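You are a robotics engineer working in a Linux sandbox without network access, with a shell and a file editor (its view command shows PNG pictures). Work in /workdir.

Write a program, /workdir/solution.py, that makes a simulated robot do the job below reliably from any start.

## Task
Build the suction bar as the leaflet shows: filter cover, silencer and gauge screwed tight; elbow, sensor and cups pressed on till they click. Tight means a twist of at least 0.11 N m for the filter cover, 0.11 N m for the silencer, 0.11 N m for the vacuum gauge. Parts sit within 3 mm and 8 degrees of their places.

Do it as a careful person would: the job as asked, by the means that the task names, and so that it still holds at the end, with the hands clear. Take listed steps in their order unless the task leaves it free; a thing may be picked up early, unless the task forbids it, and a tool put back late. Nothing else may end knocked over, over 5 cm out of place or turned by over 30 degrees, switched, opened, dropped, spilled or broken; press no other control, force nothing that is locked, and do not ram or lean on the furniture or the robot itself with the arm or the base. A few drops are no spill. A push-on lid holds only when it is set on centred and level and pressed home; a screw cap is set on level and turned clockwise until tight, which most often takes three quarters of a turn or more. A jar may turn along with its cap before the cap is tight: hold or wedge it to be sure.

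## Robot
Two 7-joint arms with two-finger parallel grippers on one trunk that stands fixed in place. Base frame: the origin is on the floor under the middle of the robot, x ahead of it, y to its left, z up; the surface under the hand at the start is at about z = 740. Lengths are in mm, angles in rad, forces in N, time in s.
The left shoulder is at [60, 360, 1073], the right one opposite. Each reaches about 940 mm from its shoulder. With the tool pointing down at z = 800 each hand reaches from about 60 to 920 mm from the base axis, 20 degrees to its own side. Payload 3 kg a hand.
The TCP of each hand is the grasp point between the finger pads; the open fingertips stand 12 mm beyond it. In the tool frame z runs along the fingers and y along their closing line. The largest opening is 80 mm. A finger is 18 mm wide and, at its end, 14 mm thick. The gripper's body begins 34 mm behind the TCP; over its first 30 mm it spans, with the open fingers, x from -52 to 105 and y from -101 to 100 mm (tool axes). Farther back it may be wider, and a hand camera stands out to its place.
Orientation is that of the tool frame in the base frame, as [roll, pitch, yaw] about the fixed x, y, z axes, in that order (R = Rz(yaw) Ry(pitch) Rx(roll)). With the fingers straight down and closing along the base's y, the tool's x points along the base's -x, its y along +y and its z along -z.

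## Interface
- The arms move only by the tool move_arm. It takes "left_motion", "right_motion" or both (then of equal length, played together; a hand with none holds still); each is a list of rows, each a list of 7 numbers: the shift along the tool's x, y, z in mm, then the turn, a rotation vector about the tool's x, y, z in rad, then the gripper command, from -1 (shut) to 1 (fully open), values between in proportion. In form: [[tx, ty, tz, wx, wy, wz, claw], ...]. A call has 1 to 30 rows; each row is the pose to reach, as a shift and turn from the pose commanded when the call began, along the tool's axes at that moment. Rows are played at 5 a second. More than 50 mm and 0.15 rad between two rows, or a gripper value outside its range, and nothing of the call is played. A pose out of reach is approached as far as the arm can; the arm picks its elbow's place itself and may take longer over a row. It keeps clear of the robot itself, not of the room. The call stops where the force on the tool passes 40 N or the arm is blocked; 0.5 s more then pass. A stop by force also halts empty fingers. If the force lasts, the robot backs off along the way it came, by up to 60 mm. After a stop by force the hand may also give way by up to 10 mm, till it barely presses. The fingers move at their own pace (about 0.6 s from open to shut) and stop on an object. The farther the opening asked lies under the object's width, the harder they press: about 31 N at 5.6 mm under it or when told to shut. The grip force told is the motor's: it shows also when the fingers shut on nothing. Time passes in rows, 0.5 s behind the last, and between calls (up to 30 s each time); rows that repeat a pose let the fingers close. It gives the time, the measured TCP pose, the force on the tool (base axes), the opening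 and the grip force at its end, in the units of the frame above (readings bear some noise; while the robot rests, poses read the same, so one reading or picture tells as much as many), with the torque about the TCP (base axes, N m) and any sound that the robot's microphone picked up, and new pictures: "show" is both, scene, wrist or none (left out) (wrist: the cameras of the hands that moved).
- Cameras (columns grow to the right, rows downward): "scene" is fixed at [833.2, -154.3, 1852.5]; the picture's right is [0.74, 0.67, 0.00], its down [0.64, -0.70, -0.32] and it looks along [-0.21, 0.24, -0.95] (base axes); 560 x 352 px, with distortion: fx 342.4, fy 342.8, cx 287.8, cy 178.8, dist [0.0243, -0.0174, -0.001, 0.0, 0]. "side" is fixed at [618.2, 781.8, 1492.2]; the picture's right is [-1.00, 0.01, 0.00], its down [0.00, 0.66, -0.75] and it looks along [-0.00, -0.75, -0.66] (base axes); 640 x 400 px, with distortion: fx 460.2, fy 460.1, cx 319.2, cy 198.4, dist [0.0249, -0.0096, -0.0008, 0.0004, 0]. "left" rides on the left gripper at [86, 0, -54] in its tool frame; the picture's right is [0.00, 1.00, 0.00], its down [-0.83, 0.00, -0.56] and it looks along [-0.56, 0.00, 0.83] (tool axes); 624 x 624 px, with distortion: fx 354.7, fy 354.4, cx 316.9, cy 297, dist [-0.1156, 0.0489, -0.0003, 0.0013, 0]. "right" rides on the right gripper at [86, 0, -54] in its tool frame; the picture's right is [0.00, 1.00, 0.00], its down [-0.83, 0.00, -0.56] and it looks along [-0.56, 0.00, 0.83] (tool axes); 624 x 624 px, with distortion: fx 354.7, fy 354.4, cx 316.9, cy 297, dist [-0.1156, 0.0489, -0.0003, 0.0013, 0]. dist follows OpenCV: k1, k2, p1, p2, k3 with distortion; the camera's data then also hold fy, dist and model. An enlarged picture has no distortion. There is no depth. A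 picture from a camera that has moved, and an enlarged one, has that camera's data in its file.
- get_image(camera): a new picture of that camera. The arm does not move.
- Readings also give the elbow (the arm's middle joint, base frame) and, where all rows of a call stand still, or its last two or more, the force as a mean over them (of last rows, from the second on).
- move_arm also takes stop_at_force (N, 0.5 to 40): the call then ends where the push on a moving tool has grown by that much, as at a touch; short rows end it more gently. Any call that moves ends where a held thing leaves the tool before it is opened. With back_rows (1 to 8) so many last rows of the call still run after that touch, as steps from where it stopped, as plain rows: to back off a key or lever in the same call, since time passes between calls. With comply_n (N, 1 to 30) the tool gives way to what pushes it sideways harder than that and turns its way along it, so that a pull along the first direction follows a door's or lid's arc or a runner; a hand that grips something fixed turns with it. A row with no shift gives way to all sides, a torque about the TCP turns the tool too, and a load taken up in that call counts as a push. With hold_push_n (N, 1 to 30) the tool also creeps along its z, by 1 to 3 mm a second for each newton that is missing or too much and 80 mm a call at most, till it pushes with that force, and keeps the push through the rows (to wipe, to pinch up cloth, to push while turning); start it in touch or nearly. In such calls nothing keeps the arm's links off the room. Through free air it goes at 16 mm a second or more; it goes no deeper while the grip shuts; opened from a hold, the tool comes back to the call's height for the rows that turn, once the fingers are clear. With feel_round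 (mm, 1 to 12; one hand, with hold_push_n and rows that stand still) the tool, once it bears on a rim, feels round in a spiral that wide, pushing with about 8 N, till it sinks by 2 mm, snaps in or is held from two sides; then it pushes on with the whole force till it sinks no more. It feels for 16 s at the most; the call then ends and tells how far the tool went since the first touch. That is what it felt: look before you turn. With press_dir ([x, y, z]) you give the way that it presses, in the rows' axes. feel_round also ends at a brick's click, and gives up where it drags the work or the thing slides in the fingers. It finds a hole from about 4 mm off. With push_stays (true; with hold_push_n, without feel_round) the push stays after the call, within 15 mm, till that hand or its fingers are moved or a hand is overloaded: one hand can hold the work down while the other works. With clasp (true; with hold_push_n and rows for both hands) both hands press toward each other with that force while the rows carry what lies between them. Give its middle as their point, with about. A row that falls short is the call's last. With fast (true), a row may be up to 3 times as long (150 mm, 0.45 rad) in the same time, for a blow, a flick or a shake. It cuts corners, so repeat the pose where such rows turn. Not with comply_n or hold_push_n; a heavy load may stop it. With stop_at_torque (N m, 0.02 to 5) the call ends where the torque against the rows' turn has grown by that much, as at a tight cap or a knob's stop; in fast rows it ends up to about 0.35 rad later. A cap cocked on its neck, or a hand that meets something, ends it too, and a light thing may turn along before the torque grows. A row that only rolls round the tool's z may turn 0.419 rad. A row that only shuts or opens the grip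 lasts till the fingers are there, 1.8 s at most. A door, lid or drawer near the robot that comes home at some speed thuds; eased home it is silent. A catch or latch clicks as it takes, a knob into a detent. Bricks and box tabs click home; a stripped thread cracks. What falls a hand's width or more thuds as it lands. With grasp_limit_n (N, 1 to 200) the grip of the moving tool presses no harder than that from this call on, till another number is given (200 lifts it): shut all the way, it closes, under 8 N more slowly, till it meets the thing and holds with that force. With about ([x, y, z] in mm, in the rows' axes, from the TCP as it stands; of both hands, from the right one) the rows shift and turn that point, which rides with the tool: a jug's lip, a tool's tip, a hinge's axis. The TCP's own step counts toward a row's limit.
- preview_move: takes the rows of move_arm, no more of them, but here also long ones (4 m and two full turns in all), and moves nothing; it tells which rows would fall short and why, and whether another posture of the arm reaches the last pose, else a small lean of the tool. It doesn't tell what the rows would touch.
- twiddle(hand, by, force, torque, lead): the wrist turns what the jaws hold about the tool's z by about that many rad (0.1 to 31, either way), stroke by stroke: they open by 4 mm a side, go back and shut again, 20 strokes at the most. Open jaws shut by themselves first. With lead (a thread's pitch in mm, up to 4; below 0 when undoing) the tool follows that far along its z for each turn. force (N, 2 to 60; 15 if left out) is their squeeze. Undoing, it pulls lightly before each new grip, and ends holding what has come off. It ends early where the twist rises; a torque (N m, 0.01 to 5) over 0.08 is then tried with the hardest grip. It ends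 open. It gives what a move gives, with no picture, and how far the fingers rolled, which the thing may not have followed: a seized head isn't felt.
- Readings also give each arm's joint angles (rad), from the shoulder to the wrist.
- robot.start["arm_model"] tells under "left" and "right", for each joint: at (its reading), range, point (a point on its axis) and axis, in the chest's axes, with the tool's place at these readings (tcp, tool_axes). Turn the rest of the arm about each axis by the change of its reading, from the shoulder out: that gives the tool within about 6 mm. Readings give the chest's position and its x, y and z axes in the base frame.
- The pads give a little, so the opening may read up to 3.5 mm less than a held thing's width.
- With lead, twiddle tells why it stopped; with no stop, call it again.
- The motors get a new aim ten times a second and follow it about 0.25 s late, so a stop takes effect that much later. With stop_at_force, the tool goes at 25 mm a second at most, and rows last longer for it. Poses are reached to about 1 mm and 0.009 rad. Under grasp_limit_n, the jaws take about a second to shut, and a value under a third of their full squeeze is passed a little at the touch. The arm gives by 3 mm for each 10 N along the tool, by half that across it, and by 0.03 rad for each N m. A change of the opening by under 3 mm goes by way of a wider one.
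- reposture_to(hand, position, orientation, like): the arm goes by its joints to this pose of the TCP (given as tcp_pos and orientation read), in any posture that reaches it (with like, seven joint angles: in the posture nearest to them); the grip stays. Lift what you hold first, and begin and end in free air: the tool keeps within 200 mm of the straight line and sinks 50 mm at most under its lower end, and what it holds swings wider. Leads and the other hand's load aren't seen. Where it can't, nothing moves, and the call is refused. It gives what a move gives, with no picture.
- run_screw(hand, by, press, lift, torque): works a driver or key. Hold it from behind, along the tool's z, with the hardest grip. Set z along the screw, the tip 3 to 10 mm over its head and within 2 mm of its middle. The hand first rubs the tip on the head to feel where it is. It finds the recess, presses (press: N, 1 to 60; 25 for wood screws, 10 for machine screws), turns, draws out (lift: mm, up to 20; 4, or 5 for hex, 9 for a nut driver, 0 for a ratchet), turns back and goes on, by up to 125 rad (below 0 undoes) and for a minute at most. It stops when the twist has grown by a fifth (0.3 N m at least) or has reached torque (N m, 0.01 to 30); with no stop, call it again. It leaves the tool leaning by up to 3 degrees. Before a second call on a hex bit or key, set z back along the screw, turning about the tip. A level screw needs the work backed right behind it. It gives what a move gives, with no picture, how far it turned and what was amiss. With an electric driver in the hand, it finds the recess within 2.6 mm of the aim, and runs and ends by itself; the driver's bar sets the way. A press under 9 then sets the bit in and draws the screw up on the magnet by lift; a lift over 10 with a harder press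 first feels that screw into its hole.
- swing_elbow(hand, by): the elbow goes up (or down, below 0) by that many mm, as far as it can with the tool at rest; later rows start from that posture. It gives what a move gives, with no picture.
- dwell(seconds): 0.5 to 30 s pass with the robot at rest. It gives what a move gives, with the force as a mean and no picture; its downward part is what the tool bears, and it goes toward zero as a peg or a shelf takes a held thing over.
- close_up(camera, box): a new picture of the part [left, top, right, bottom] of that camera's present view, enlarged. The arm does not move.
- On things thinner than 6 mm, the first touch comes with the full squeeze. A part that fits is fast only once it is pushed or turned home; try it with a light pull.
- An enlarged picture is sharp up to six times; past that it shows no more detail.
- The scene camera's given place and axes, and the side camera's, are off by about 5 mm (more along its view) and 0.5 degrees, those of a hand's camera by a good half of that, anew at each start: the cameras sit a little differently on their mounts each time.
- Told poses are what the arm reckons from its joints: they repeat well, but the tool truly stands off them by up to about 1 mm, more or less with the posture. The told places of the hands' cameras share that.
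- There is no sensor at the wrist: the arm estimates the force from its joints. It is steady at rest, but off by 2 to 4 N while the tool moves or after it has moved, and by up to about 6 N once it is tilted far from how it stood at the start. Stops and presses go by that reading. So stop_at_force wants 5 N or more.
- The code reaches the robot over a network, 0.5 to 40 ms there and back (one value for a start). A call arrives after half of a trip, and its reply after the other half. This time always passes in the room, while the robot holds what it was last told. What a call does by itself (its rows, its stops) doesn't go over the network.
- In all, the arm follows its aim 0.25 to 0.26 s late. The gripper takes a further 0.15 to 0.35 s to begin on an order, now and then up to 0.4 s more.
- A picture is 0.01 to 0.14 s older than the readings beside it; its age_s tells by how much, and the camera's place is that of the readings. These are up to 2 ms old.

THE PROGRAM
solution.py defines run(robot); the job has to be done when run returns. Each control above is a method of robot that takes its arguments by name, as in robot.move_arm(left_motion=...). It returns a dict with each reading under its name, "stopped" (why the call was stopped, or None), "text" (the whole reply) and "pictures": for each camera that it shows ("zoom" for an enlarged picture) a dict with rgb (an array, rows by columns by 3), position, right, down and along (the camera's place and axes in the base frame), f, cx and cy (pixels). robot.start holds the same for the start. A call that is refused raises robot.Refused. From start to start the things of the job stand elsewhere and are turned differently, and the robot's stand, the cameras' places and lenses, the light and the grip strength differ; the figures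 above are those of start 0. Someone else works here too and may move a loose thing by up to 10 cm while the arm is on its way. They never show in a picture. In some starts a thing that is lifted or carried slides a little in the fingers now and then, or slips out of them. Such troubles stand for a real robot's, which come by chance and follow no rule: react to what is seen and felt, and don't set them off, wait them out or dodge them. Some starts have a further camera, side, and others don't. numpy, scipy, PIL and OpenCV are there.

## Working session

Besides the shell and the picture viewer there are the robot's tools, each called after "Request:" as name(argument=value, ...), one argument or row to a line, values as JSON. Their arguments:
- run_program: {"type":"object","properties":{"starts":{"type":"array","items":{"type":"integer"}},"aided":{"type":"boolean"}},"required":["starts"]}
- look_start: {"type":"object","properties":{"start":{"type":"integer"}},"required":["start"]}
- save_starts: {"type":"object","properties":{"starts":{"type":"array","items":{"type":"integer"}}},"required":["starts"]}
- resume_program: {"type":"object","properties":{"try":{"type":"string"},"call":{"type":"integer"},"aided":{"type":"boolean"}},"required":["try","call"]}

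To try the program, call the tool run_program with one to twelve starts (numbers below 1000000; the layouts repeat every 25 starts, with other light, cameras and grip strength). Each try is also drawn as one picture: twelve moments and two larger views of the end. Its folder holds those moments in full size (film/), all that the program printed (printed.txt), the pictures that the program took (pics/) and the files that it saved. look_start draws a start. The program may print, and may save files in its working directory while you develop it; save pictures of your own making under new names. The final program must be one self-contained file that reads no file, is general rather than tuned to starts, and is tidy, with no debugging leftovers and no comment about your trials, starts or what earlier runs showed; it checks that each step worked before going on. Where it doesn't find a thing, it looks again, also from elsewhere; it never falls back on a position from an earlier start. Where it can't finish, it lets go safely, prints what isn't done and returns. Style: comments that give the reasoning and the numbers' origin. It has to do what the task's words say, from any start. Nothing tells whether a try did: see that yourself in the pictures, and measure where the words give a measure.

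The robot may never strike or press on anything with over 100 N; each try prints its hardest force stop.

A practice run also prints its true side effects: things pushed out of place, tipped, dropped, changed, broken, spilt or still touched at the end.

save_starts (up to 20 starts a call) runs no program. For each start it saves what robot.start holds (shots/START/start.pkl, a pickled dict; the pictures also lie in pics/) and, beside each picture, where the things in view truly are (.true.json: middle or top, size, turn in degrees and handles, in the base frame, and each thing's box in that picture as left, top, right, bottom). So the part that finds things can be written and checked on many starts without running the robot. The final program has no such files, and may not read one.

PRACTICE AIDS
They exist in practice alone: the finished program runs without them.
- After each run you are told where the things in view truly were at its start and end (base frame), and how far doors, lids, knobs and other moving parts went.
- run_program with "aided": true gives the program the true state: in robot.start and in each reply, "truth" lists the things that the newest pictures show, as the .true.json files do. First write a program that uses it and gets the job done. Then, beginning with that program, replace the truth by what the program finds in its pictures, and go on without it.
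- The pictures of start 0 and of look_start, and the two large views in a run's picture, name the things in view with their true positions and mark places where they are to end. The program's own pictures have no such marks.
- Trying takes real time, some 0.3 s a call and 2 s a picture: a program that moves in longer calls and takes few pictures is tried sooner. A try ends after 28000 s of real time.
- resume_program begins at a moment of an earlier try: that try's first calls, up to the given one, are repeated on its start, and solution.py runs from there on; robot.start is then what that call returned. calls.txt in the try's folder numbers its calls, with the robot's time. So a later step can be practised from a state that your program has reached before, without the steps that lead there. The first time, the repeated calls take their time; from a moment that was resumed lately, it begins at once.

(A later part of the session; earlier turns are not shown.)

```bash
cd /workdir && cat src/d_hand.py src/f_bench.py
```

```text
# ----------------------------------------------------------------- the hands
# A stance is (x, y, z, heading, lean): the pinch point between the pads, the tool's turn about
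# the vertical, and its turn about the closing line. At heading 0 the camera is on the robot's
# side of the fingers; a positive lean raises the camera. The stems lie beyond the reach of an
# upright tool, so there the tool leans outward while the part hangs upright between the pads.

PINCH = 4.0           # the pinch point lies this far beyond the TCP, 8 mm short of the fingertips
FULL_OPENING = 80.0
PLAY = 7.0            # the jaws open by this much more than a part's width to let go of it
EASY_STRETCH = 698.0  # shoulder to wrist; by the arm model the straight arm measures 719 mm
FULL_STRETCH = 715.0
ROLL_MIDDLE, ROLL_RANGE = 0.79, 2.65  # the last joint's range, less 0.2 rad at either end


def tool_axes(stances):
    """Axes of the tool, as columns, for one stance or for many."""
    stances = np.asarray(stances, float)
    return Rotation.from_euler("ZY", stances[..., 3:]).as_matrix() * (-1, 1, -1)


def tool_pose(stance):
    axes = tool_axes(stance)
    return pose(stance[:3] - PINCH * axes[:, 2], axes)


def raised(stance, by):
    return np.asarray(stance, float) + (0, 0, by, 0, 0)


def gripper_shape(opening):
    """Fingers and body as boxes in the tool's frame; the first two are the fingertips."""
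    shape = Shape()
    for half_x, half_y, z0, z1, out in ((9, 7.3, -7, 12, 7.3), (10, 6, -15, -5, 14.5), (11, 7.5, -35, -15, 18.5)):
        for sign in (-1, 1):
            shape += block(half_x, half_y, z0, z1, (0, sign * (opening / 2 + out)))
    return shape + block(19, 101, -100, -33.5)


WRIST = (block(13, 17, -80, -42, (-39, 0))     # box opposite the camera
         + block(19, 15, -85, -48, (91, 0))    # camera
         + block(30, 6, -95, -68, (50, 0))     # its stalk
         + block(60, 60, -150, -100)           # flange
         + block(140, 65, -265, -150))         # last links


class Hand:
    """One arm with its gripper and camera."""

    def __init__(self, robot, name):
        self.robot, self.name, self.reply = robot, name, robot.start
        chest = pose(robot.start["chest position"], np.transpose(robot.start["chest axes"]))
        self.shoulder = apply(chest, robot.start["arm_model"][name]["point"][0])
        self.outward = 1 if name == "left" else -1
        self.mount = np.eye(4)  # from the camera as told to the camera as it really sits
        self.white = None       # the colour that the table has in its pictures
        self.opening = FULL_OPENING
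        self.aim = self.T       # the pose that it was last told to take
        self.clicks = 0         # how many have been heard while it moved
        self.wide = View(robot.get_image(camera=name)["pictures"][name])
        self.camera = inverse(self.T) @ self.wide.told

    @property
    def T(self):
        turn = Rotation.from_euler("xyz", self.reply[f"{self.name}_orientation"])
        return pose(self.reply[f"{self.name}_tcp_pos"], turn.as_matrix())

    @property
    def width(self):
        return self.reply[f"{self.name}_gripper_width"]

    @property
    def heard(self):
        return str(self.reply.get("heard") or "")

    @property
    def stance(self):
        return self.stance_of(self.T)

    def stance_of(self, T):
        heading = bearing(T[:3, 1]) - np.pi / 2
        return self.unwound(np.r_[apply(T, PINCH * UP), heading, np.arctan2(T[2, 0], -T[2, 2])])

    def roll(self, stances):
        """How far the last joint is from the middle of its range."""
        return stances[..., 3] - bearing(stances[..., :3] - self.shoulder) + self.outward * ROLL_MIDDLE

    def unwound(self, stances):
        """The same stances with the headings counted as the last joint can reach them."""
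        stances = np.array(stances, float)
        roll = self.roll(stances)
        stances[..., 3] += wrap(roll) - roll
        return stances

    def stretch(self, stances):
        """Shoulder to wrist, which by the arm model is 207 mm behind the TCP and 88 mm aside."""
        axis = tool_axes(stances)[..., 2]
        arm = stances[..., :3] - (207 + PINCH) * axis - self.shoulder
        lengthwise = (arm * axis).sum(-1)
        return np.hypot(lengthwise, norm(arm - lengthwise[..., None] * axis) - 88)

    def within_reach(self, stance, limit=EASY_STRETCH):
        """The stance, drawn in toward the shoulder as far as it has to be."""
        stance = np.array(stance, float)
        inward = self.shoulder[:2] - stance[:2]
        for _ in range(200):
            if self.stretch(stance) <= limit:
                break
            stance[:2] += 2 * inward / norm(inward)
        return stance

    def send(self, moves, **options):
        """Play rows of shift and turn from the commanded pose. Gives why the arm stopped early, or None."""
        claw = np.clip(2 * self.opening / FULL_OPENING - 1, -1, 1)
        rows = [[float(value) for value in (*move, claw)] for move in moves]
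        self.reply = self.robot.move_arm(**{f"{self.name}_motion": rows}, **options)
        self.clicks += "snap" in self.heard or "click" in self.heard
        # The commanded pose isn't told, so it is kept count of; a stop says where it leaves it.
        stopped, end = self.reply["stopped"], moves[-1]
        if stopped:
            got = inverse(self.aim) @ self.T
            got, weights = np.r_[got[:3, 3], rotvec(got)], np.array([1, 1, 1, 50, 50, 50])
            way = np.linspace([0 * got, *moves[:-1]], moves, 30).reshape(-1, 6)
            misses = norm(np.c_[(way - got)[:, :3], wrap(way - got)[:, 3:]] * weights)
            end = way[misses.argmin()] if "row's line" in stopped and misses.min() < 3 else got
        self.aim = self.aim @ pose(end[:3], end[3:])
        return stopped

    def move(self, *stances, pace=45.0, **options):
        """Go through the stances in straight lines, pace mm to a row."""
        rows, start = [], self.stance_of(self.aim)
        for number, end in enumerate(stances):
            way = end - start
            # A row may turn 0.15 rad; a repeated row keeps the arm from cutting a corner.
            count = int(max(norm(way[:3]) / pace, norm(way[3:]) / 0.135)) + 1
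            rows += rows[-1:] * (number > 0)
            rows += [self.within_reach(start + way * (i + 1) / count, FULL_STRETCH + 2) for i in range(count)]
            start = end
        for first in range(0, len(rows), 30):
            moves = [inverse(self.aim) @ tool_pose(row) for row in rows[first:first + 30]]
            if self.send([np.r_[move[:3, 3], rotvec(move)] for move in moves], **options):
                break
        return self.reply["stopped"]

    def feel(self, push):
        """Bear down on a rim with the held part and feel round for the way in."""
        self.send([np.zeros(6)] * 2, hold_push_n=push, feel_round=4, press_dir=(-self.aim[2, :3]).tolist())
        self.aim = self.T

    def roll_to(self, stance, pace=0.4, **options):
        """Go to an upright stance by rolling about the tool's axis alone, which allows longer rows."""
        turn = self.stance_of(self.aim)[3] - stance[3]
        end = np.r_[(inverse(self.aim) @ tool_pose(stance))[:3, 3], 0, 0, turn]
        count = min(30, int(abs(turn) / pace) + 1)
        return self.send([end * (i + 1) / count for i in range(count)], **options)

    def travel(self, stance, height):
        """Go to a stance by way of a height that clears everything, and make sure of arriving."""
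        here, stance = self.stance, self.unwound(stance)
        over = [raised(end, height - end[2]) for end in (here, stance) if end[2] < height - 1]
        stopped = self.move(*over, stance)
        if not stopped and norm(self.stance[:3] - stance[:3]) > 2.5:
            self.aim = self.T
            stopped = self.move(stance)
        if stopped or norm(self.stance[:3] - stance[:3]) > 6:
            raise Trouble(f"the {self.name} hand did not get to its place ({stopped or 'out of reach'})")
        # In free air the measured pose scatters round the commanded one, which evens out errors of count.
        miss = inverse(self.aim) @ self.T
        self.aim = self.aim @ pose(miss[:3, 3] / 3, rotvec(miss) / 3)

    def jaws(self, opening, **options):
        """Open or shut the fingers with the arm at rest."""
        self.opening = opening
        self.send([np.zeros(6)], **options)

    def outlook(self):
        """The camera as it stands now, for working out what a picture would show."""
        self.wide.T = self.T @ self.camera @ self.mount
        self.wide.screens = [(gripper_shape(self.width), self.T)]
        return self.wide

    def look(self):
        picture = self.robot.get_image(camera=self.name)["pictures"][self.name]
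        return View(picture, self.mount, self.outlook().screens)

    def look_closely(self, point, margin):
        """An enlarged picture of a point and margin mm around it."""
        wide = self.outlook()
        side = wide.size.min()
        half = np.clip(margin * wide.scale(point), side / 12, side / 2)  # sharp up to six times
        middle = np.clip(wide.project(point), half, wide.size - half)
        box = [int(value) for value in (*(middle - half), *(middle + half))]
        picture = self.robot.close_up(camera=self.name, box=box)["pictures"]["zoom"]
        return View(picture, self.mount, wide.screens, self.white)
# ----------------------------------------------------------------- the bench

FOUND = 0.4  # merit from which a match is taken for a part; stray edges give up to about 0.3


class Bench:
    """What is known of the things on the table, and the ways to find out more."""

    def __init__(self, robot):
        self.hands = [Hand(robot, "right"), Hand(robot, "left")]
        self.overviews = [View(picture) for picture in robot.start["pictures"].values()]
        self.bar = None
        self.scenery = np.zeros((0, 3))  # points on the leaflet and on the pegs that parts have left
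        self.bare = np.zeros((0, 3))     # places with nothing on them: x, y and the room around
        self.loose = []                  # parts that have yet to be fitted
        self.fitted = {}                 # seat: the part on it
        self.trail = {}                  # kind: the places where one was last seen or carried

    # -- what is where

    @property
    def table(self):
        return TABLE if self.bar is None else self.bar[2, 3]

    @property
    def parts(self):
        return [*self.loose, *self.fitted.values()]

    @property
    def skyline(self):
        return max([self.table + STEM_TOP] + [part.T[2, 3] + part.kind.height for part in self.parts])

    def home(self, seat):
        return self.bar @ pose((*seat.at, seat.home))

    def things(self, but=None):
        return [(BAR, self.bar)] + [(part.kind.shape, part.T) for part in self.parts if part is not but]

    def obstacles(self, but=None):
        cloud = np.vstack([self.scenery] + [apply(T, shape.cloud) for shape, T in self.things(but)])
        return Obstacles(cloud, self.table + TRAY)

    def screens(self, point, but=None):
        """The things that may stand in the way of a look at a point."""
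        return [(shape, T) for shape, T in self.things(but)
                if norm(T[:2, 3] - point[:2]) < (260 if shape is BAR else 75)]

    def levels(self, point):
        """Heights on which a part may rest at a point."""
        over = np.max(np.abs(apply(inverse(self.bar), point)[:2]) - np.divide(BAR_SIZE[:2], 2))
        return self.table + np.array([BAR_SIZE[2]] if over < 0 else [TRAY, 0])

    def missing(self, kind):
        return sum(seat.kind is kind for seat in SEATS) - sum(part.kind is kind for part in self.parts)

    def in_place(self, part):
        """Whether a part sits on its seat within the 3 mm and 8 degrees of the task."""
        if part is None:
            return False
        off = inverse(self.home(part.seat)) @ part.T
        turn = wrap(bearing(off[:3, 0]), part.kind.period) if part.kind.period else 0
        # Sideways the seat itself guides a part, so there the camera's own error of 1 mm is allowed for.
        return abs(off[2, 3]) < 3 and norm(off[:2, 3]) < 3 + 1 and max(slant(off), abs(turn)) < np.radians(8)

    def free_spots(self, part):
        """A few places to set a part down, as (cost, place); the best are where both hands reach."""
        need = max(part.kind.radius, part.kind.height / 2) + 8
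        places = self.bare[self.bare[:, 2] > need, :2]
        places = places[KDTree(self.obstacles(part).cloud[:, :2]).query(places)[0] > need + 6]
        costs, spots = norm(places - (self.bar[0, 3] - 130, 0)) / 100, []
        while len(places) and len(spots) < 5:
            best = costs.argmin()
            spots.append((costs[best], np.r_[places[best], self.table]))
            apart = norm(places - places[best]) > 70
            places, costs = places[apart], costs[apart]
        return spots

    # -- moving about

    def go(self, hand, stance, hanging=12):
        """Bring a hand to a stance, the other one out of its way; hanging mm stand out below the pinch."""
        for other in self.hands:
            if other is not hand:
                self.park(other)
        hand.travel(stance, self.skyline + hanging + 12)

    def park(self, hand):
        """Out to its own side, well over the bench."""
        stance = np.array([*hand.shoulder[:2] + (500, 120 * hand.outward), TABLE + 240, 0, 0])
        if norm(stance[:3] - hand.stance[:3]) > 30:
            stance[3] = hand.roll(hand.stance) - hand.roll(stance)
            hand.travel(stance, self.skyline + 50)

    def gaze(self, hand, point, distance, turn=0.0, lean=0.0):
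        """Hold the camera at about distance from a point, which it sees past the fingers."""
        stance = np.array([*point, bearing(point - hand.shoulder) - hand.outward * turn, lean])
        sight = np.array([-0.35, 0, 0.94])  # in the tool's axes, the middle of the picture's free part
        stance[:3] -= tool_axes(stance) @ (hand.camera[:3, 3] + distance * sight - PINCH * UP)
        stance[2] = max(stance[2], self.skyline + 25)
        stance, obstacles = hand.within_reach(stance, EASY_STRETCH - 8), Obstacles(self.scenery, self.table)
        while obstacles.clearance(stance[None], FULL_OPENING)[0] < 40:
            stance[0] -= 10
        hand.opening = FULL_OPENING
        self.go(hand, stance)

    def nearest_hand(self, point):
        return min(self.hands, key=lambda hand: norm(hand.shoulder - point))

    # -- looking

    def survey(self, height):
        """Find the bar, set both cameras right by it, and find the leaflet, the parts and bare places."""
        shots, guesses = [], [spot_bar(view) for view in self.overviews]

        def shoot(hand):
            shots.append((hand, hand.look()))
            guesses.append(spot_bar(shots[-1][1]))
            guesses.sort(key=FIRST)

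        for hand in self.hands:
            for aside in (310, 80):
                self.go(hand, (640, aside * hand.outward, TABLE + height, 0, 0))
                shoot(hand)
            hand.white = shots[-1][1].white
            if guesses[0][0] > 150:
                raise Trouble("the bar is nowhere to be seen")
            # Seen with the hand turned three ways, an error of its camera's mount shows itself.
            for turn, lean in ((1.6, 0.0), (3.1, 0.4)):
                self.gaze(hand, guesses[0][1][:3, 3] + (-30, 40 * hand.outward, BAR_SIZE[2]), height, turn, lean)
                shoot(hand)
        views = [view for _, view in shots]
        outer, inner, others = views[0::4], views[1::4], views[2::4] + views[3::4]
        fits = [find_bar(view, T) for view, (_, T) in zip(inner + inner, guesses) if T is not None]
        near, _ = max(fits, key=SECOND)
        sightings = [(hand, view, *find_bar(view, near)) for hand, view in shots]
        sightings = [sighting[:3] for sighting in sightings if sighting[3] > 0.55]
        if len({hand for hand, _, _ in sightings}) < 2:
            raise Trouble("the bar does not look as it should")
        self.bar, mounts = calibrate(sightings)
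        for hand, view in shots:
            hand.mount = mounts[hand]
            view.T = view.told @ hand.mount
        T, quality = find_leaflet(inner, self.bar)
        if quality > FOUND:
            self.scenery = apply(T @ LEAFLET_LEAN, grid([0], span(210, 10), np.arange(3, 305, 10)))
        for view in inner + outer + others:  # springs are too fine to be told in these pictures
            ahead = view.eye + 280 * view.T[:3, 2]
            self.take_stock(view, [kind for kind in KINDS if kind is not SPRING], ahead, 280, fallen=False)
        self.trail[SPRING] = [part.middle for part in self.loose if part.kind is BUSH]  # they share a tray
        self.bare = bare_places(inner + outer, [part.T[:2, 3] for part in self.loose], self.table)

    def take_stock(self, view, kinds, centre, radius, fallen):
        """Note those parts in a view that are still missing."""
        levels = self.levels if fallen else lambda _: [self.table + TRAY]
        for kind in filter(self.missing, kinds):
            for merit, T in spot_parts(view, kind, rests(kind, fallen), centre, radius, levels, [(BAR, self.bar)]):
                known = [norm(kind.middle(T) - part.middle) < kind.radius + part.kind.radius - 4
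                         for part in self.parts]
                if merit > FOUND and self.missing(kind) and not any(known):
                    self.loose.append(Part(kind, T))

    def search(self, kind, fallen):
        """Look for the missing parts of a kind in enlarged pictures: along their trail, then all over."""
        tiles = grid(span(260, 130), span(520, 130), [20]) + self.bar[:3, 3]
        tiles = tiles[[norm((tile - self.nearest_hand(tile).shoulder)[:2]) < 960 for tile in tiles]]
        away = KDTree(np.array(self.trail.get(kind) or [self.bar[:3, 3]])[:, :2]).query(tiles[:, :2])[0]
        tiles, away = tiles[away.argsort()], np.sort(away)
        # The second look is from straight above, which also shows what lies behind the bar.
        for todo, (turn, lean) in itertools.product((tiles[away < 170], tiles[away >= 170]), ((0, 0), (2.8, 0.4))):
            while len(todo):
                hand = self.nearest_hand(todo[0])
                self.gaze(hand, todo[0], 250, turn, lean)
                seen = (norm(todo - todo[0]) < 140) & hand.outlook().shows(todo)
                for tile in todo[seen]:
                    self.take_stock(hand.look_closely(tile, 105), [kind], tile, 75, fallen)
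                    if not self.missing(kind):
                        return
                todo = todo[1:][~seen[1:]]

    def relocate(self, hand, part):
        """Measure a loose part again from close by, as someone may have moved it."""
        kind = part.kind
        view = hand.look_closely(part.middle, kind.radius + 32)
        found = spot_parts(view, kind, rests(kind, not part.upright), part.middle, 0, self.levels,
                           self.screens(part.middle, part))
        if not found or found[0][0] < 0.85 * FOUND:
            raise Trouble("it is no longer where it was")
        part.T = found[0][1]

    def measure_held(self, grasp):
        """See how a part sits in the fingers, where it may have slid or swung."""
        hand, kind = grasp.hand, grasp.part.kind
        view = hand.look_closely(kind.middle(grasp.carried), max(kind.radius, kind.height / 2) + 17)
        merit, T = find_held(view, kind, grasp.carried, hand.T @ pose(PINCH * UP))
        if merit > FOUND:
            grasp.held = inverse(hand.T) @ T

    def local_bar(self, grasp):
        """The bar as the camera sees it from here, so that the arm's errors are the same for part and seat."""
        others = self.things()[1:] + [(grasp.part.kind.shape, grasp.carried)]
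        frame = pose(grasp.hand.stance[:3])
        T, quality = fit([grasp.hand.look()], BAR, self.bar, (1, 1, 1, 0.002, 0.002, 0.004), others, 2.5, frame)
        return T if quality > FOUND else self.bar

    def inspect(self, hand, seat):
        """The part that a hand's camera sees on a seat, all the way down or not; None if there is none."""
        kind, home = seat.kind, self.home(seat)
        view = hand.look_closely(kind.middle(home), kind.radius + 32)
        merit, T = find_seated(view, kind, home, seat.way, self.screens(home[:3, 3]))
        # A bright wire gives a merit of 0.55 or more, all else 0.7; an empty seat gives up to 0.42.
        return Part(kind, T, seat) if merit > (0.45 if kind is SPRING else 0.55) else None
```

```bash
cd /workdir && cat src/b_models.py src/e_plan.py; cat tmp/dev.py; cat tmp/exp_head.py; cat tmp/lg.sh
```

```text
# ---------------------------------------------------------------- the things
# Sizes are those of the kit, in mm, measured in enlarged pictures. A part's frame has its
# origin in the middle of its foot. The bar's lies on the table under its middle, with x from
# the row of ports to the row of stems and y toward the air port.

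TABLE = 740.0  # height of the table as the task gives it; the bar's pose refines it
TRAY = 8.0     # thickness of the trays

STEMS = [(24, 90.5 * (1.5 - i)) for i in range(4)]  # "4 x 90.5" is printed on the bar
AIR_PORT, FILTER_PORT, EJECTOR_PORT, GAUGE_PORT, SENSOR_PORT = (
    (-22, y) for y in (150, 82, 0, -82, -150))
BAR_SIZE, STEM_TOP = (100, 360, 30), 93
BAR = sum(
    (turned((4.96, 34), (4.96, 91.65), (3.63, STEM_TOP), at=at, rings=[1, 2]) + hexagon(11.1, 34, at)
     for at in STEMS),
    rounded_block(BAR_SIZE[0] / 2, BAR_SIZE[1] / 2, BAR_SIZE[2], 2)
    + turned((4, 30), (4, 40), (3, 41), at=AIR_PORT, rings=[0, 1, 2])
    + turned((14.1, 30), (14.1, 38.5), (4, 40), (4, 53), (3, 54), at=FILTER_PORT, rings=[3, 4])
    + turned((10.8, 30), (10.8, 47), (9.8, 48), at=EJECTOR_PORT, rings=[1])
    + turned((5, 33), (5, 42), (4, 44), at=GAUGE_PORT, rings=[2]) + hexagon(8.06, 33, GAUGE_PORT)
    + wire(rectangle(14.36, 18.3, 36.65, SENSOR_PORT)) + wire(rectangle(14.36, 18.3, 30, SENSOR_PORT))
    + block(14.36, 18.3, 30, 36.65, SENSOR_PORT))


def leaflet_shape():
    """The lines of the leaflet: an A3 board that leans back by 30 degrees, with two rows of five panels."""
    lines = [[(0, y, 14), (0, y, 277)] for y in np.linspace(-201.3, 201.3, 6)]
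    lines += [[(0, -210, z), (0, 210, z)] for z in (6, 145, 277, 303)]
    return sum((wire(apply(LEAFLET_LEAN, line)) for line in lines), Shape())


LEAFLET_LEAN = pose(turn=(0, np.radians(30), 0))
LEAFLET = leaflet_shape()

# The outline of the two black pads of an open hand as its camera sees them, in the tool's frame.
PADS = sum((wire(np.multiply(line, (1, sign, 1))) for sign in (-1, 1) for line in (
    [(8.85, 41, 10.1), (8.85, 49.35, 10.1), (8.85, 49.35, -4.9)],
    [(8.85, 48.45, -4.9), (-8.85, 48.45, -4.9), (-8.85, 40, -4.9), (-8.85, 40, 1)])), Shape())

# Hue in degrees, and ranges of saturation and brightness. All are taken relative to the table,
# which takes out a camera's cast and exposure.
COLOURS = {
    "red": (2, (0.35, 1), (0.15, 1.3)),
    "orange": (24, (0.3, 1), (0.35, 1.8)),
    "brass": (41, (0.22, 0.8), (0.2, 1.8)),
    "yellow": (53, (0.45, 1), (0.35, 1.7)),
    "blue": (219, (0.4, 1), (0.2, 1.4)),
    "pale blue": (213, (0.14, 0.34), (0.33, 1.1)),
    "black": (None, (0, 0.2), (0.01, 0.3)),
    "grey": (None, (0, 0.12), (0.4, 1.1)),
    "steel": (None, (0, 0.13), (0.25, 1.8)),
    "white": (None, (0, 0.11), (0.55, 2.0)),
    "dark": (None, (0, 1), (0.01, 0.6)),
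}


def side(colour, r, *heights):
    """A patch of colour on the side of a round part that faces the camera."""
    return colour, "side", np.vstack([circle(r, z, angles=(-0.7, 0, 0.7)) for z in heights])


def face(colour, r, z, where="top"):
    """A ring of colour that shows from the part's top, from its foot, or always."""
    return colour, where, circle(r, z, angles=around(6))


def tipped(*degrees):
    """What points up, in a part's frame, when it is tipped about its y axis by each of the angles."""
    return [(np.sin(angle), 0, np.cos(angle)) for angle in np.radians(degrees)]


@dataclass
class Pinch:
    """A place where the pads can hold a part."""
    height: float
    width: float
    line: tuple = None   # the closing line in the part's frame; None where the part is round
    middle: float = 0.0  # how far along that line the middle lies off the axis


@dataclass(eq=False)
class Kind:
    """A kind of part: what it looks like, how it can be held and how it can lie."""
    name: str
    shape: Shape
    radius: float
    height: float
    patches: list              # its colours, the most telling one first
    pinches: list              # the best one first
    ups: list                  # what may point up, in its frame, after a fall
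    period: float = 0.0        # where its turn matters: the turn after which it is the same again
    phases: int = 1            # where it does not: how many turns must still be tried to match its edges
    reversible: bool = False   # both ends are alike
    stand: Shape = None        # the peg or holder that it has on its tray

    def middle(self, T):
        return apply(T, self.height / 2 * UP)

    def lowest(self, T):
        return apply(T, self.shape.cloud)[:, 2].min()


def elbow_shape():
    """The spout points along y, as the leaflet shows it on the bar."""
    shape = turned((8, 0), (8, 13), (8, 27), (6, 30), rings=[0, 1, 3]) + rings((4.3, 0))
    for y0, y1, r in ((8, 17, 6.5), (17, 20, 7)):
        shape += wire([(0, y0, 21), (0, y1, 21)], r) + wire(circle(7, y1)[:, [0, 2, 1]] + 21 * UP)
    return shape + block(4.5, 6.5, 16.5, 25.5, (0, 13.5))


def peg(r):
    return turned((r, 0), (r, 11), rings=[])


ACROSS, LENGTHWISE = (1, 0, 0), (0, 1, 0)
SPRING = Kind(
    "spring", Coil(7.2, 0.97, [1, 3, 7, 11, 15, 19, 23, 27, 29]), 8.2, 30,
    [side("ribbed", 7, 7, 15, 23), face("ribbed", 5, 27, "always")],
    [Pinch(24.5, 16.4), Pinch(27, 16.4), Pinch(19, 16.4)], tipped(90), phases=8, reversible=True, stand=peg(3.5))
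BUSH = Kind(
    "bush", turned((10, 0), (10, 18), rings=[0, 1], bore=5.3)
    + rings((6.15, 0), (5.33, 0.8), (5.33, 17.2), (6.15, 18)), 10, 18,
    [side("brass", 10, 5, 13), face("brass", 8, 18), face("dark", 1.5, 18)],
    [Pinch(13, 20), Pinch(15, 20)], tipped(90), reversible=True, stand=peg(4))
FILTER = Kind(
    "filter", turned((10, 0), (10, 26), rings=[0, 1], bore=4.5) + rings((5.2, 0), (5.2, 26)), 10, 26,
    [side("white", 10, 6, 13, 20), face("white", 7.5, 26), face("dark", 1, 26)],
    [Pinch(19, 20), Pinch(22, 20)], tipped(90), reversible=True, stand=peg(4))
CARTRIDGE = Kind(
    "ejector cartridge", turned((4.8, 0), (6, 1.3), (6, 34.5), (4.8, 36), rings=[0, 1, 3])
    + rings((6, 5.7), (6, 7.5), (6, 28.2), (6, 30)), 6, 36,
    [side("orange", 6, 19, 24), face("orange", 3, 36)],
    [Pinch(28.5, 12), Pinch(31, 12), Pinch(22, 12)], tipped(90), stand=peg(8))
COVER = Kind(
    "filter cover", turned((18.5, 0), (18.5, 12), (17.5, 12), (17.5, 41), rings=[0, 2, 3]), 17.5, 42,
    [side("pale blue", 17.5, 26, 35), face("pale blue", 10, 42), side("black", 18.5, 5)],
    [Pinch(33, 35), Pinch(36, 35), Pinch(23, 35)], tipped(91.5, 180))
SILENCER = Kind(
    "silencer", turned((15, 0), (15, 36), (13, 38), rings=[0, 1, 2]) + rings((10, 38.15)), 15, 38,
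    [side("black", 15, 8, 18, 28), face("grey", 6, 38), face("black", 12.5, 38)],
    [Pinch(28, 30), Pinch(31, 30), Pinch(20, 30)], tipped(90, 180))
GAUGE = Kind(
    "gauge", turned((9, 0), (9, 14), (20, 15), (20, 31), (19, 32), rings=[0, 2, 3, 4]) + rings((17.8, 32.2)), 20, 32,
    [face("white", 10, 32), face("dark", 0.5, 33), side("steel", 20, 23)],
    [Pinch(28, 40), Pinch(23, 40)], tipped(53.5, 90, 180))
SENSOR = Kind(
    "sensor", rounded_block(11, 15, 32, 1.5) + wire(rectangle(8, 12, 32.1)), 15, 32,
    [side("yellow", 11, 8, 16), face("dark", 5.5, 32)],
    [Pinch(z, width, line) for z in (26, 29, 18) for width, line in ((30, LENGTHWISE), (22, ACROSS))],
    [*tipped(90, 180), LENGTHWISE], period=np.pi)
ELBOW = Kind(
    "elbow", elbow_shape(), 8, 30,
    [side("black", 7, 18, 26), side("brass", 8, 3, 8), ("blue", "always", np.array([(0, 18.5, 21)]))],
    [Pinch(22, 16, ACROSS), Pinch(25, 16, ACROSS), Pinch(27.5, 16, ACROSS), Pinch(22, 28, LENGTHWISE, 6)],
    [*tipped(90, -90, 180), (0, -0.78, 0.62)], period=2 * np.pi)
CUP = Kind(
    "cup", turned((11, 0), (11, 15), (20, 19), (13, 22), (26, 33), (26, 35), rings=[0, 2, 4, 5])
    + rings((24, 35), (5.5, 0)), 26, 35,
    [side("blue", 12, 20, 30), face("blue", 22, 34)],
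    [Pinch(33, 52), Pinch(6, 22)], tipped(65.5, 180))


@dataclass(eq=False)
class Seat:
    """Where a part belongs on the bar; heights are those of the part's foot."""
    kind: Kind
    at: tuple
    entry: float       # where it begins to pass over, or into, what is there
    home: float        # where it ends
    joint: str = "slide"
    lead: float = 0.0  # pitch of its thread
    drop: float = 0.0  # how far it is left to slide down by itself, which gives the hand room

    @property
    def way(self):
        return self.entry - self.home


THREAD_TURNS = 3  # each of the three threads is this many turns long

# The leaflet's steps 2 to 8, in its order.
SEATS = [
    *(Seat(SPRING, at, STEM_TOP, 34, drop=12) for at in STEMS),
    *(Seat(BUSH, at, STEM_TOP, 64, drop=2) for at in STEMS),
    Seat(FILTER, FILTER_PORT, 54, 40, drop=1), Seat(CARTRIDGE, EJECTOR_PORT, 48, 30, drop=1),
    Seat(COVER, FILTER_PORT, 66, 30.5, "screw", 1.5), Seat(SILENCER, EJECTOR_PORT, 66, 39, "screw", 1.5),
    Seat(GAUGE, GAUGE_PORT, 44, 33, "screw", 1.0),
    Seat(SENSOR, SENSOR_PORT, 37, 30, "click"), Seat(ELBOW, AIR_PORT, 41, 30, "click"),
    *(Seat(CUP, at, STEM_TOP, 82.5, "click") for at in reversed(STEMS)),
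]
KINDS = list(dict.fromkeys(seat.kind for seat in SEATS))
# ------------------------------------------------------------------ planning

LEANS = np.radians([0, 6, 12, 18, 24, 30, 36, 42, 48, -8, -16, -22, -26, -30])
APPROACH = 14.0  # the jaws come down open by this much more than a part's width


@dataclass(eq=False)
class Part:
    kind: Kind
    T: np.ndarray      # its pose as last seen
    seat: Seat = None  # the seat that it is on, fast or not

    @property
    def middle(self):
        return self.kind.middle(self.T)

    @property
    def upright(self):
        return slant(self.T) < 0.25


@dataclass
class Grasp:
    hand: Hand
    part: Part
    stance: np.ndarray
    width: float
    held: np.ndarray  # the part's pose in the tool's frame
    cost: float

    @property
    def carried(self):
        return self.hand.T @ self.held

    @property
    def firm(self):
        """Whether the jaws are shut on the part; its width may read up to 3.5 mm less than it is."""
        return self.hand.opening == 0 and abs(self.hand.width - self.width + 1.5) < 4


@dataclass
class Obstacles:
    """What the hand has to keep clear of: points on the things, and the level of the trays."""
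    cloud: np.ndarray
    floor: float

    def clearance(self, stances, opening):
        """The narrowest gap that the hand leaves in each of the stances."""
        axes, pinches = tool_axes(stances), stances[:, :3]
        reach = 150 + norm(pinches[:, :2] - pinches[0, :2]).max()
        near = (norm(self.cloud[:, :2] - pinches[0, :2]) < reach) & (self.cloud[:, 2] > pinches[0, 2] - 35)
        local = ((self.cloud[near] - pinches[:, None]) @ axes + PINCH * UP).astype(np.float32)
        local = np.ascontiguousarray(local.transpose(2, 0, 1))
        gap = np.full(len(stances), 50.0)
        for low, high in np.float32((gripper_shape(opening) + WRIST).boxes):
            middle, half = (low + high) / 2, (high - low) / 2
            outside = (np.abs(local - middle[:, None, None]) - half[:, None, None]).max(0)
            gap = np.minimum(gap, outside.min(1, initial=50))
            if high[2] < -30:  # only the fingers may go down to the trays and the table
                lowest = pinches[:, 2] + axes[:, 2] @ (middle - PINCH * UP) - np.abs(axes[:, 2]) @ half
                gap = np.minimum(gap, lowest - self.floor)
        return gap


def easiest(hand, choices, opening, obstacles, after):
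    """Of (cost, stances) choices, the stance with most room and least strain: (its cost, it), or (inf, None)."""
    best = np.inf, None
    for cost, stances in choices:
        stances = hand.unwound(stances)
        stances = stances[(hand.stretch(stances) < FULL_STRETCH) & (np.abs(hand.roll(stances)) < ROLL_RANGE)]
        if len(stances) and cost < best[0]:
            gap = obstacles.clearance(stances, opening)
            cost = (cost + ((hand.stretch(stances) - EASY_STRETCH).clip(0) / 8) ** 2
                    + ((10 - gap).clip(0) / 3) ** 2 + (stances[:, 4] / 0.45) ** 2
                    + 0.2 * np.abs(hand.roll(stances) - hand.roll(after)))
            cost[gap < 0] = np.inf
            if cost.min() < best[0]:
                best = cost.min(), stances[cost.argmin()]
    return best


def takings(kind, T):
    """Ways to pinch a part at T: (cost, width, stances that all hold it alike)."""
    on_end, floor = abs(T[2, 2]) > 0.97, kind.lowest(T)
    for rank, pinch in enumerate([*kind.pinches, Pinch(kind.height / 2, kind.height, UP)]):
        across = np.cross(T[:3, 2], UP) if pinch.line is None else T[:3, :3] @ pinch.line
        point = apply(T, pinch.height * UP) + pinch.middle * across
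        if abs(across[2]) > 0.25 or (T[2, 2] > 0.97 and pinch.height < kind.height / 2):
            continue
        families = [around(36)] if on_end and pinch.line is None else bearing(across) + [[-np.pi / 2], [np.pi / 2]]
        for lean, headings, aside in itertools.product(LEANS, families, [0] if on_end else [0, -5, 5]):
            # The corner of a fingertip, 8 mm on and 9 mm aside, has to stay over what the part lies on.
            rise = max(0, floor + 8 * np.cos(lean) + 9 * abs(np.sin(lean)) + 1 - point[2])
            if rise < 7:
                place = point + rise * UP + aside * np.cross(across, UP)
                yield rank + abs(aside) / 2, pinch.width, np.array([(*place, heading, lean) for heading in headings])


def upright_lean(held):
    """The lean at which a held part is upright."""
    return np.arctan2(held[0, 2], -held[2, 2])


def placings(kind, held, goal, headings=around(36)):
    """Stances that have a held part stand upright at goal; a round one may have any of the headings."""
    lean = upright_lean(held)
    if kind.period:
        turn = bearing(goal[:3, 0]) - bearing(tool_axes((0, 0, 0, 0, lean)) @ held[:3, 0])
        headings = turn + np.arange(0, 6, kind.period)
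    stances = np.array([(*goal[:3, 3], heading, lean) for heading in headings])
    stances[:, :3] -= tool_axes(stances) @ (held[:3, 3] - PINCH * UP)
    return stances


def onto_seat(seat, bar):
    """A destination: for a part as it is held, the (cost, stances) that put it on a seat."""
    def choices(held, _):
        # A part can be screwed only if the tool's axis is its own.
        if abs(held[1, 2]) < 0.2 and abs(upright_lean(held)) < (0.07 if seat.joint == "screw" else 1.2):
            yield 0, placings(seat.kind, held, bar @ pose((*seat.at, seat.home + seat.drop)))
    return choices


def onto_spots(part, spots):
    """A destination: one of some free spots, with the part as nearly upright as the hand can turn it."""
    kind, tilt = part.kind, slant(part.T)

    def choices(held, taken):
        lean = upright_lean(held)
        # Let go at up to 14 degrees, every part falls back on its foot; one on its head is laid on its side.
        tilts = [(0, 0), (2, 0.12), (6, 0.24)] + [(10, 1.57), (12, 1.75)] * (tilt > 2.5)
        leans = [(cost, lean - np.sign(lean) * rest) for cost, rest in tilts if abs(held[1, 2]) < 0.2]
        for (cost, lean), (more, spot) in itertools.product([*leans, (40, taken)], spots):
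            T = tool_pose(np.array([0, 0, 0, 0, lean])) @ held
            height = -kind.lowest(T)
            if height > 8 * np.cos(lean) + 9 * abs(np.sin(lean)) and -0.8 < lean < 1.15:
                yield cost + more, np.array([(*spot + height * UP, heading, lean) for heading in around(18)])
    return choices


def plan_grasp(hand, part, destination, obstacles):
    """The grasp that best suits both taking a part and setting it down at a destination, or None."""
    kind, options = part.kind, []
    turned_over = [part.T @ pose(kind.height * UP, (np.pi, 0, 0))] * (kind.reversible and not part.upright)
    for T in [part.T, *turned_over]:
        for cost, width, stances in takings(kind, T):
            held = inverse(tool_pose(stances[0])) @ T
            if apply(held, kind.shape.cloud)[:, 2].min() > -31:  # clear of the gripper's body
                cost, stance = easiest(hand, [(cost, stances)], width + APPROACH, obstacles, hand.stance)
                options.append((cost, width, stances, T, held))
    best, limit = None, np.inf
    for cost, width, stances, T, held in sorted(options, key=FIRST):
        if cost < limit:
            more, there = easiest(hand, destination(held, stances[0, 4]), width + PLAY, obstacles, hand.stance)
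            if cost + more < limit:
                limit = cost + more
                _, stance = easiest(hand, [(0, stances)], width + APPROACH, obstacles, there)
                best = Grasp(hand, part, stance, width, inverse(tool_pose(stance)) @ T, limit)
    return best


def longest_stroke(hand, stance, opening, obstacles):
    """First and last heading of the longest clockwise turn that the open hand has room for."""
    headings = stance[3] - hand.roll(stance) - span(ROLL_RANGE - 0.1, 0.05)
    gap = obstacles.clearance(np.array([(*stance[:3], heading, 0) for heading in headings]), opening)
    for need in (5, 3, 1):
        runs = [list(run) for free, run in itertools.groupby(range(len(gap)), lambda i: gap[i] > need) if free]
        run = max(runs, key=len, default=[])
        if len(run) > 25:
            return headings[run[0]], headings[run[-1]]
    raise Trouble("there is no room to turn the hand")


# ======================= development tail =======================
import pickle, time, sys, traceback, functools
np.set_printoptions(precision=1, suppress=True, linewidth=200)
_LOG = open('log.txt', 'w', buffering=1)
_S = dict(n=0, t=0.0, truth={}, k=0, view=None, fit=[], rec=[])
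def _log(*a): print(f"[{_S['n']:3d} {_S['t']:6.1f}]", *a, file=_LOG)
class _Robot:
    def __init__(s, r): s._r = r; s.start = r.start; s.Refused = r.Refused; s._truth(r.start)
    def _truth(s, rep):
        tr = rep.get('truth')
        if not tr: return
        _S['rawtruth'] = tr
    def __getattr__(s, name):
        f = getattr(s._r, name)
        def call(**kw):
            _S['n'] += 1
            rep = f(**kw); _S['t'] = rep.get('clock', _S['t']); s._truth(rep)
            if name == 'move_arm':
                h = 'left' if 'left_motion' in kw else 'right'
                o = {k: v for k, v in kw.items() if 'motion' not in k}
                _log('     mv', h[0], len(kw[h + '_motion']), np.array(rep[h + '_tcp_pos']), 'yaw %.2f' % rep[h + '_orientation'][2], 'F', np.array(rep[h + '_contact_force']), 'Mz', rep[h + '_moment'][2], 'w', rep[h + '_gripper_width'], rep[h + '_gripper_force'], o or '', 'STOP ' + rep['stopped'].split('):')[-1].split(';')[0][:70] if rep['stopped'] else '', 'HEARD ' + str(rep['heard']) if rep.get('heard') else '')
            elif name not in ('get_image', 'close_up'): _log('    ', name, kw, rep['text'][:300].replace('\n', ' '))
            else: _S['pic'] = list(rep['pictures'].values())[0]
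            return rep
        return call
def _overlay(view, items, text):
    im = np.clip(view.image, 0, 255).astype(np.uint8)[..., ::-1].copy()
    for k, (shape, T, others) in enumerate(items):
        _, px, _ = view.outline(shape, T, others, max(0.7, 7 / view.scale(T[:3, 3])))
        for p in px: cv2.circle(im, tuple(int(round(x * 8)) for x in p), 9, [(0, 255, 0), (255, 0, 255)][k % 2], -1, cv2.LINE_AA, 3)
    cv2.putText(im, text, (3, 615), 0, 0.9, (0, 255, 255), 2)
    cv2.imwrite(f"o{_S['n']:03d}_{text.split()[0]}_{text.split()[1]}.jpg", im)
def _d(A, B):
    return np.r_[B[:3, 3] - A[:3, 3], np.degrees(rotvec(B @ inverse(A)))]
_fit = fit
def fit(views, shape, T, spread, others=(), *a, **k):
    R, q = _fit(views, shape, T, spread, others, *a, **k); _S['fit'].append((views[0], shape, T, R, q, others)); _S['fit'] = _S['fit'][-40:]; return R, q
_spot = spot_parts
def spot_parts(view, kind, *a, **k):
    t = time.process_time(); F = _spot(view, kind, *a, **k); _S['view'] = view; _S['found'] = F
    _log('   spot', kind.name, '%.1fs' % (time.process_time() - t), *['%.2f %s s%.0f' % (m, T[:3, 3], np.degrees(slant(T))) for m, T in F[:5] if m > .2]); return F
def _short(k): return k.name.split()[-1]
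def _keep(tag, **kw): _S['rec'].append(dict(tag=tag, n=_S['n'], pic=_S.get('pic'), truth=_S.get('rawtruth'), **kw))
def _wrap(cls, name):
    def deco(g):
        f = getattr(cls, name)
        setattr(cls, name, lambda self, *a, **k: g(f, self, *a, **k))
    return deco
def _true(kind, T):
    """truth minus estimate for the nearest thing of this kind"""
    c = [t for t in _S.get('rawtruth') or [] if _short(kind) in t['name']]
    if not c: return ''
    p = apply(T, kind.shape.cloud); m = kind.middle(T) + (6 * T[:3, 1] if kind is ELBOW else 0)
    t = min(c, key=lambda t: norm(np.array(t['centre']) - m)); d = np.array(t['centre']) - m
    return f"TRUE d {d} tilt {t.get('tilt')} vs {np.degrees(slant(T)):.0f}" if norm(d) < 25 else 'TRUE far'
@_wrap(Bench, 'survey')
def _(f, b, **k):
    f(b, **k); _log('BAR', b.bar[:3, 3], rotvec(b.bar)[2].round(4), 'scenery', len(b.scenery), 'missing', [k.name for k in KINDS if b.missing(k)], 'spots', *[s[1][:2] for s in b.free_spots(b.loose[-1])])
@_wrap(Job, 'attempt')
def _(f, job, seat, **k):
    _log('== SEAT', SEATS.index(seat), seat.kind.name); b = job.bench; _S['seat'] = SEATS.index(seat)
    _keep('state', seat=SEATS.index(seat), bar=b.bar, mounts=[h.mount for h in b.hands], scenery=b.scenery, bare=b.bare, loose=[(p.kind.name, p.T) for p in b.loose], fitted=[(SEATS.index(s), p.T) for s, p in b.fitted.items()])
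    try: return f(job, seat, **k)
    except Trouble as e: _log('TROUBLE', e); raise
@_wrap(Bench, 'search')
def _(f, b, kind, fallen):
    _log('  SEARCH', kind.name, fallen); f(b, kind, fallen); _log('  SEARCHED missing', b.missing(kind), *[f'{p.middle} s{np.degrees(slant(p.T)):.0f} {_true(kind, p.T)}' for p in b.loose if p.kind is kind])
@_wrap(Bench, 'take_stock')
def _(f, b, view, kinds, centre, radius, fallen):
    n = len(b.loose); f(b, view, kinds, centre, radius, fallen)
    if len(kinds) == 1:
        _overlay(view, [(p.kind.shape, p.T, ()) for p in b.loose[n:]], f'search {_short(kinds[0])}')
        _keep('search', kind=kinds[0].name, VT=view.T, white=view.white, screens=view.screens[0][1], centre=centre, bar=b.bar)
@_wrap(Bench, 'relocate')
def _(f, b, hand, part):
    T = part.T
    try: f(b, hand, part)
    finally:
        m = _S['found'][0][0] if _S['found'] else 0
        _log('  RELOC', _short(part.kind), '%.2f' % m, part.middle, _d(T, part.T), _true(part.kind, part.T))
        _overlay(_S['view'], [(part.kind.shape, part.T, b.screens(part.T[:3, 3], part))], f'reloc {_short(part.kind)} {m:.2f}')
        _keep('reloc', kind=part.kind.name, T0=T, T=part.T, mount=hand.mount, white=hand.white, hand=hand.T, w=hand.width, bar=b.bar)
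@_wrap(Job, 'pick')
def _(f, job, grasp, *a, **k):
    _log('  PLAN', grasp.hand.name, 'cost %.1f' % grasp.cost, grasp.stance[:3], np.degrees(grasp.stance[3:]), 'w', grasp.width, 'uplean %.0f' % np.degrees(upright_lean(grasp.held))); return f(job, grasp, *a, **k)
@_wrap(Bench, 'measure_held')
def _(f, b, grasp):
    H = grasp.held; t = time.process_time(); r = f(b, grasp); h = grasp.hand; part = grasp.part
    _log('  HELD', _short(part.kind), 'tool d', grasp.held[:3, 3] - H[:3, 3], 'swing %.1f' % np.degrees(upright_lean(grasp.held) - upright_lean(H)), 'q %.2f' % _S['merit'], '%.0fs' % (time.process_time() - t), _true(part.kind, grasp.carried))
    _overlay(_S['fit'][-1][0], [(part.kind.shape, h.T @ grasp.held, ())], f"held {_short(part.kind)} {_S['merit']:.2f}")
    _keep('held', kind=part.kind.name, T0=h.T @ H, T=h.T @ grasp.held, mount=h.mount, white=h.white, hand=h.T, w=h.width, bar=b.bar); return r
_fh, _fs = find_held, find_seated
def find_held(*a): r = _fh(*a); _S['merit'] = r[0]; return r
def find_seated(*a): r = _fs(*a); _S['seated'] = (a[0], *r, a[-1]); return r
@_wrap(Bench, 'local_bar')
def _(f, b, *a):
    r = f(b, *a); v, sh, T, R, q, o = _S['fit'][-1]; p = pose((v.eye[0], v.eye[1], 790))
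    _log('  LBAR q %.2f' % q, _d(p, R @ inverse(T) @ p)); _S['lbar'] = r; return r
@_wrap(Job, 'set_on')
def _(f, job, seat):
    r = f(job, seat); _log('  SET foot-home', job.grasp.carried[:3, 3] - r[:3, 3], np.degrees(job.grasp.hand.stance[3:])); return r
@_wrap(Job, 'set_down')
def _(f, job, d):
    g = job.grasp; f(job, d); p = job.bench.loose[-1]; _log('  DOWN', p.middle, 's%.0f' % np.degrees(slant(p.T)), np.degrees(g.hand.stance[3:]))
@_wrap(Bench, 'inspect')
def _(f, b, hand, seat):
    part = f(b, hand, seat); v, q, R, o = _S['seated']; d = _d(b.home(seat), R)
    _log('  SEATED', _short(seat.kind), b.in_place(part), 'q %.2f' % q, d[:3], 'tilt %.1f' % np.degrees(slant(R)), 'yaw %.1f' % d[5] if seat.kind.period else '', _true(seat.kind, R)); _overlay(v, [(seat.kind.shape, R, o)], f'seated {_short(seat.kind)} {q:.2f}')
    _keep('seated', kind=seat.kind.name, seat=SEATS.index(seat), T=R, mount=hand.mount, white=hand.white, hand=hand.T, w=hand.width, bar=b.bar, lbar=_S.get('lbar')); return part
_run = run
def run(robot):
    try: _run(_Robot(robot))
    except Exception: _log(traceback.format_exc()); print(traceback.format_exc()[-600:])
    _log('TRUTH', *[f"{t['name']} {t['centre']} {t['yaw']} {t.get('tilt')};" for t in _S.get('rawtruth') or []])
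    pickle.dump(_S['rec'], open('rec.pkl', 'wb')); _log('END cpu', time.process_time())
import numpy as np
np.set_printoptions(precision=2,suppress=True,linewidth=200)
def mk(robot,h,name):
    def show(t,r):
        tr=[(x['centre'],x['yaw'],x['tilt']) for x in r.get('truth') or [] if name in x['name'] and abs(x['centre'][0]-r[h+'_tcp_pos'][0])+abs(x['centre'][1]-r[h+'_tcp_pos'][1])<40]
        print(t,'%.1f'%r['clock'],np.array(r[h+'_tcp_pos']),np.array(r[h+'_contact_force']),np.array(r[h+'_moment']),r[h+'_gripper_width'],(r.get('stopped') or '').split('):')[-1][:30],r.get('heard') or '',*tr); return r
    show('start',robot.start)
    return lambda t,rows,**k: show(t,robot.move_arm(**{h+'_motion':rows},**k))
#!/bin/bash
# lg.sh run pattern [n]: compact log lines
grep -E "$2" /workdir/runs/$1/log.txt | sed -E 's/ +/ /g; s/\[ /[/g; s/^\[([0-9]+) [0-9.]+\]/\1/; s/-0\. /0 /g; s/\. / /g; s/; the commanded.*//' | cut -c1-${W:-200} | head -${3:-200}
```

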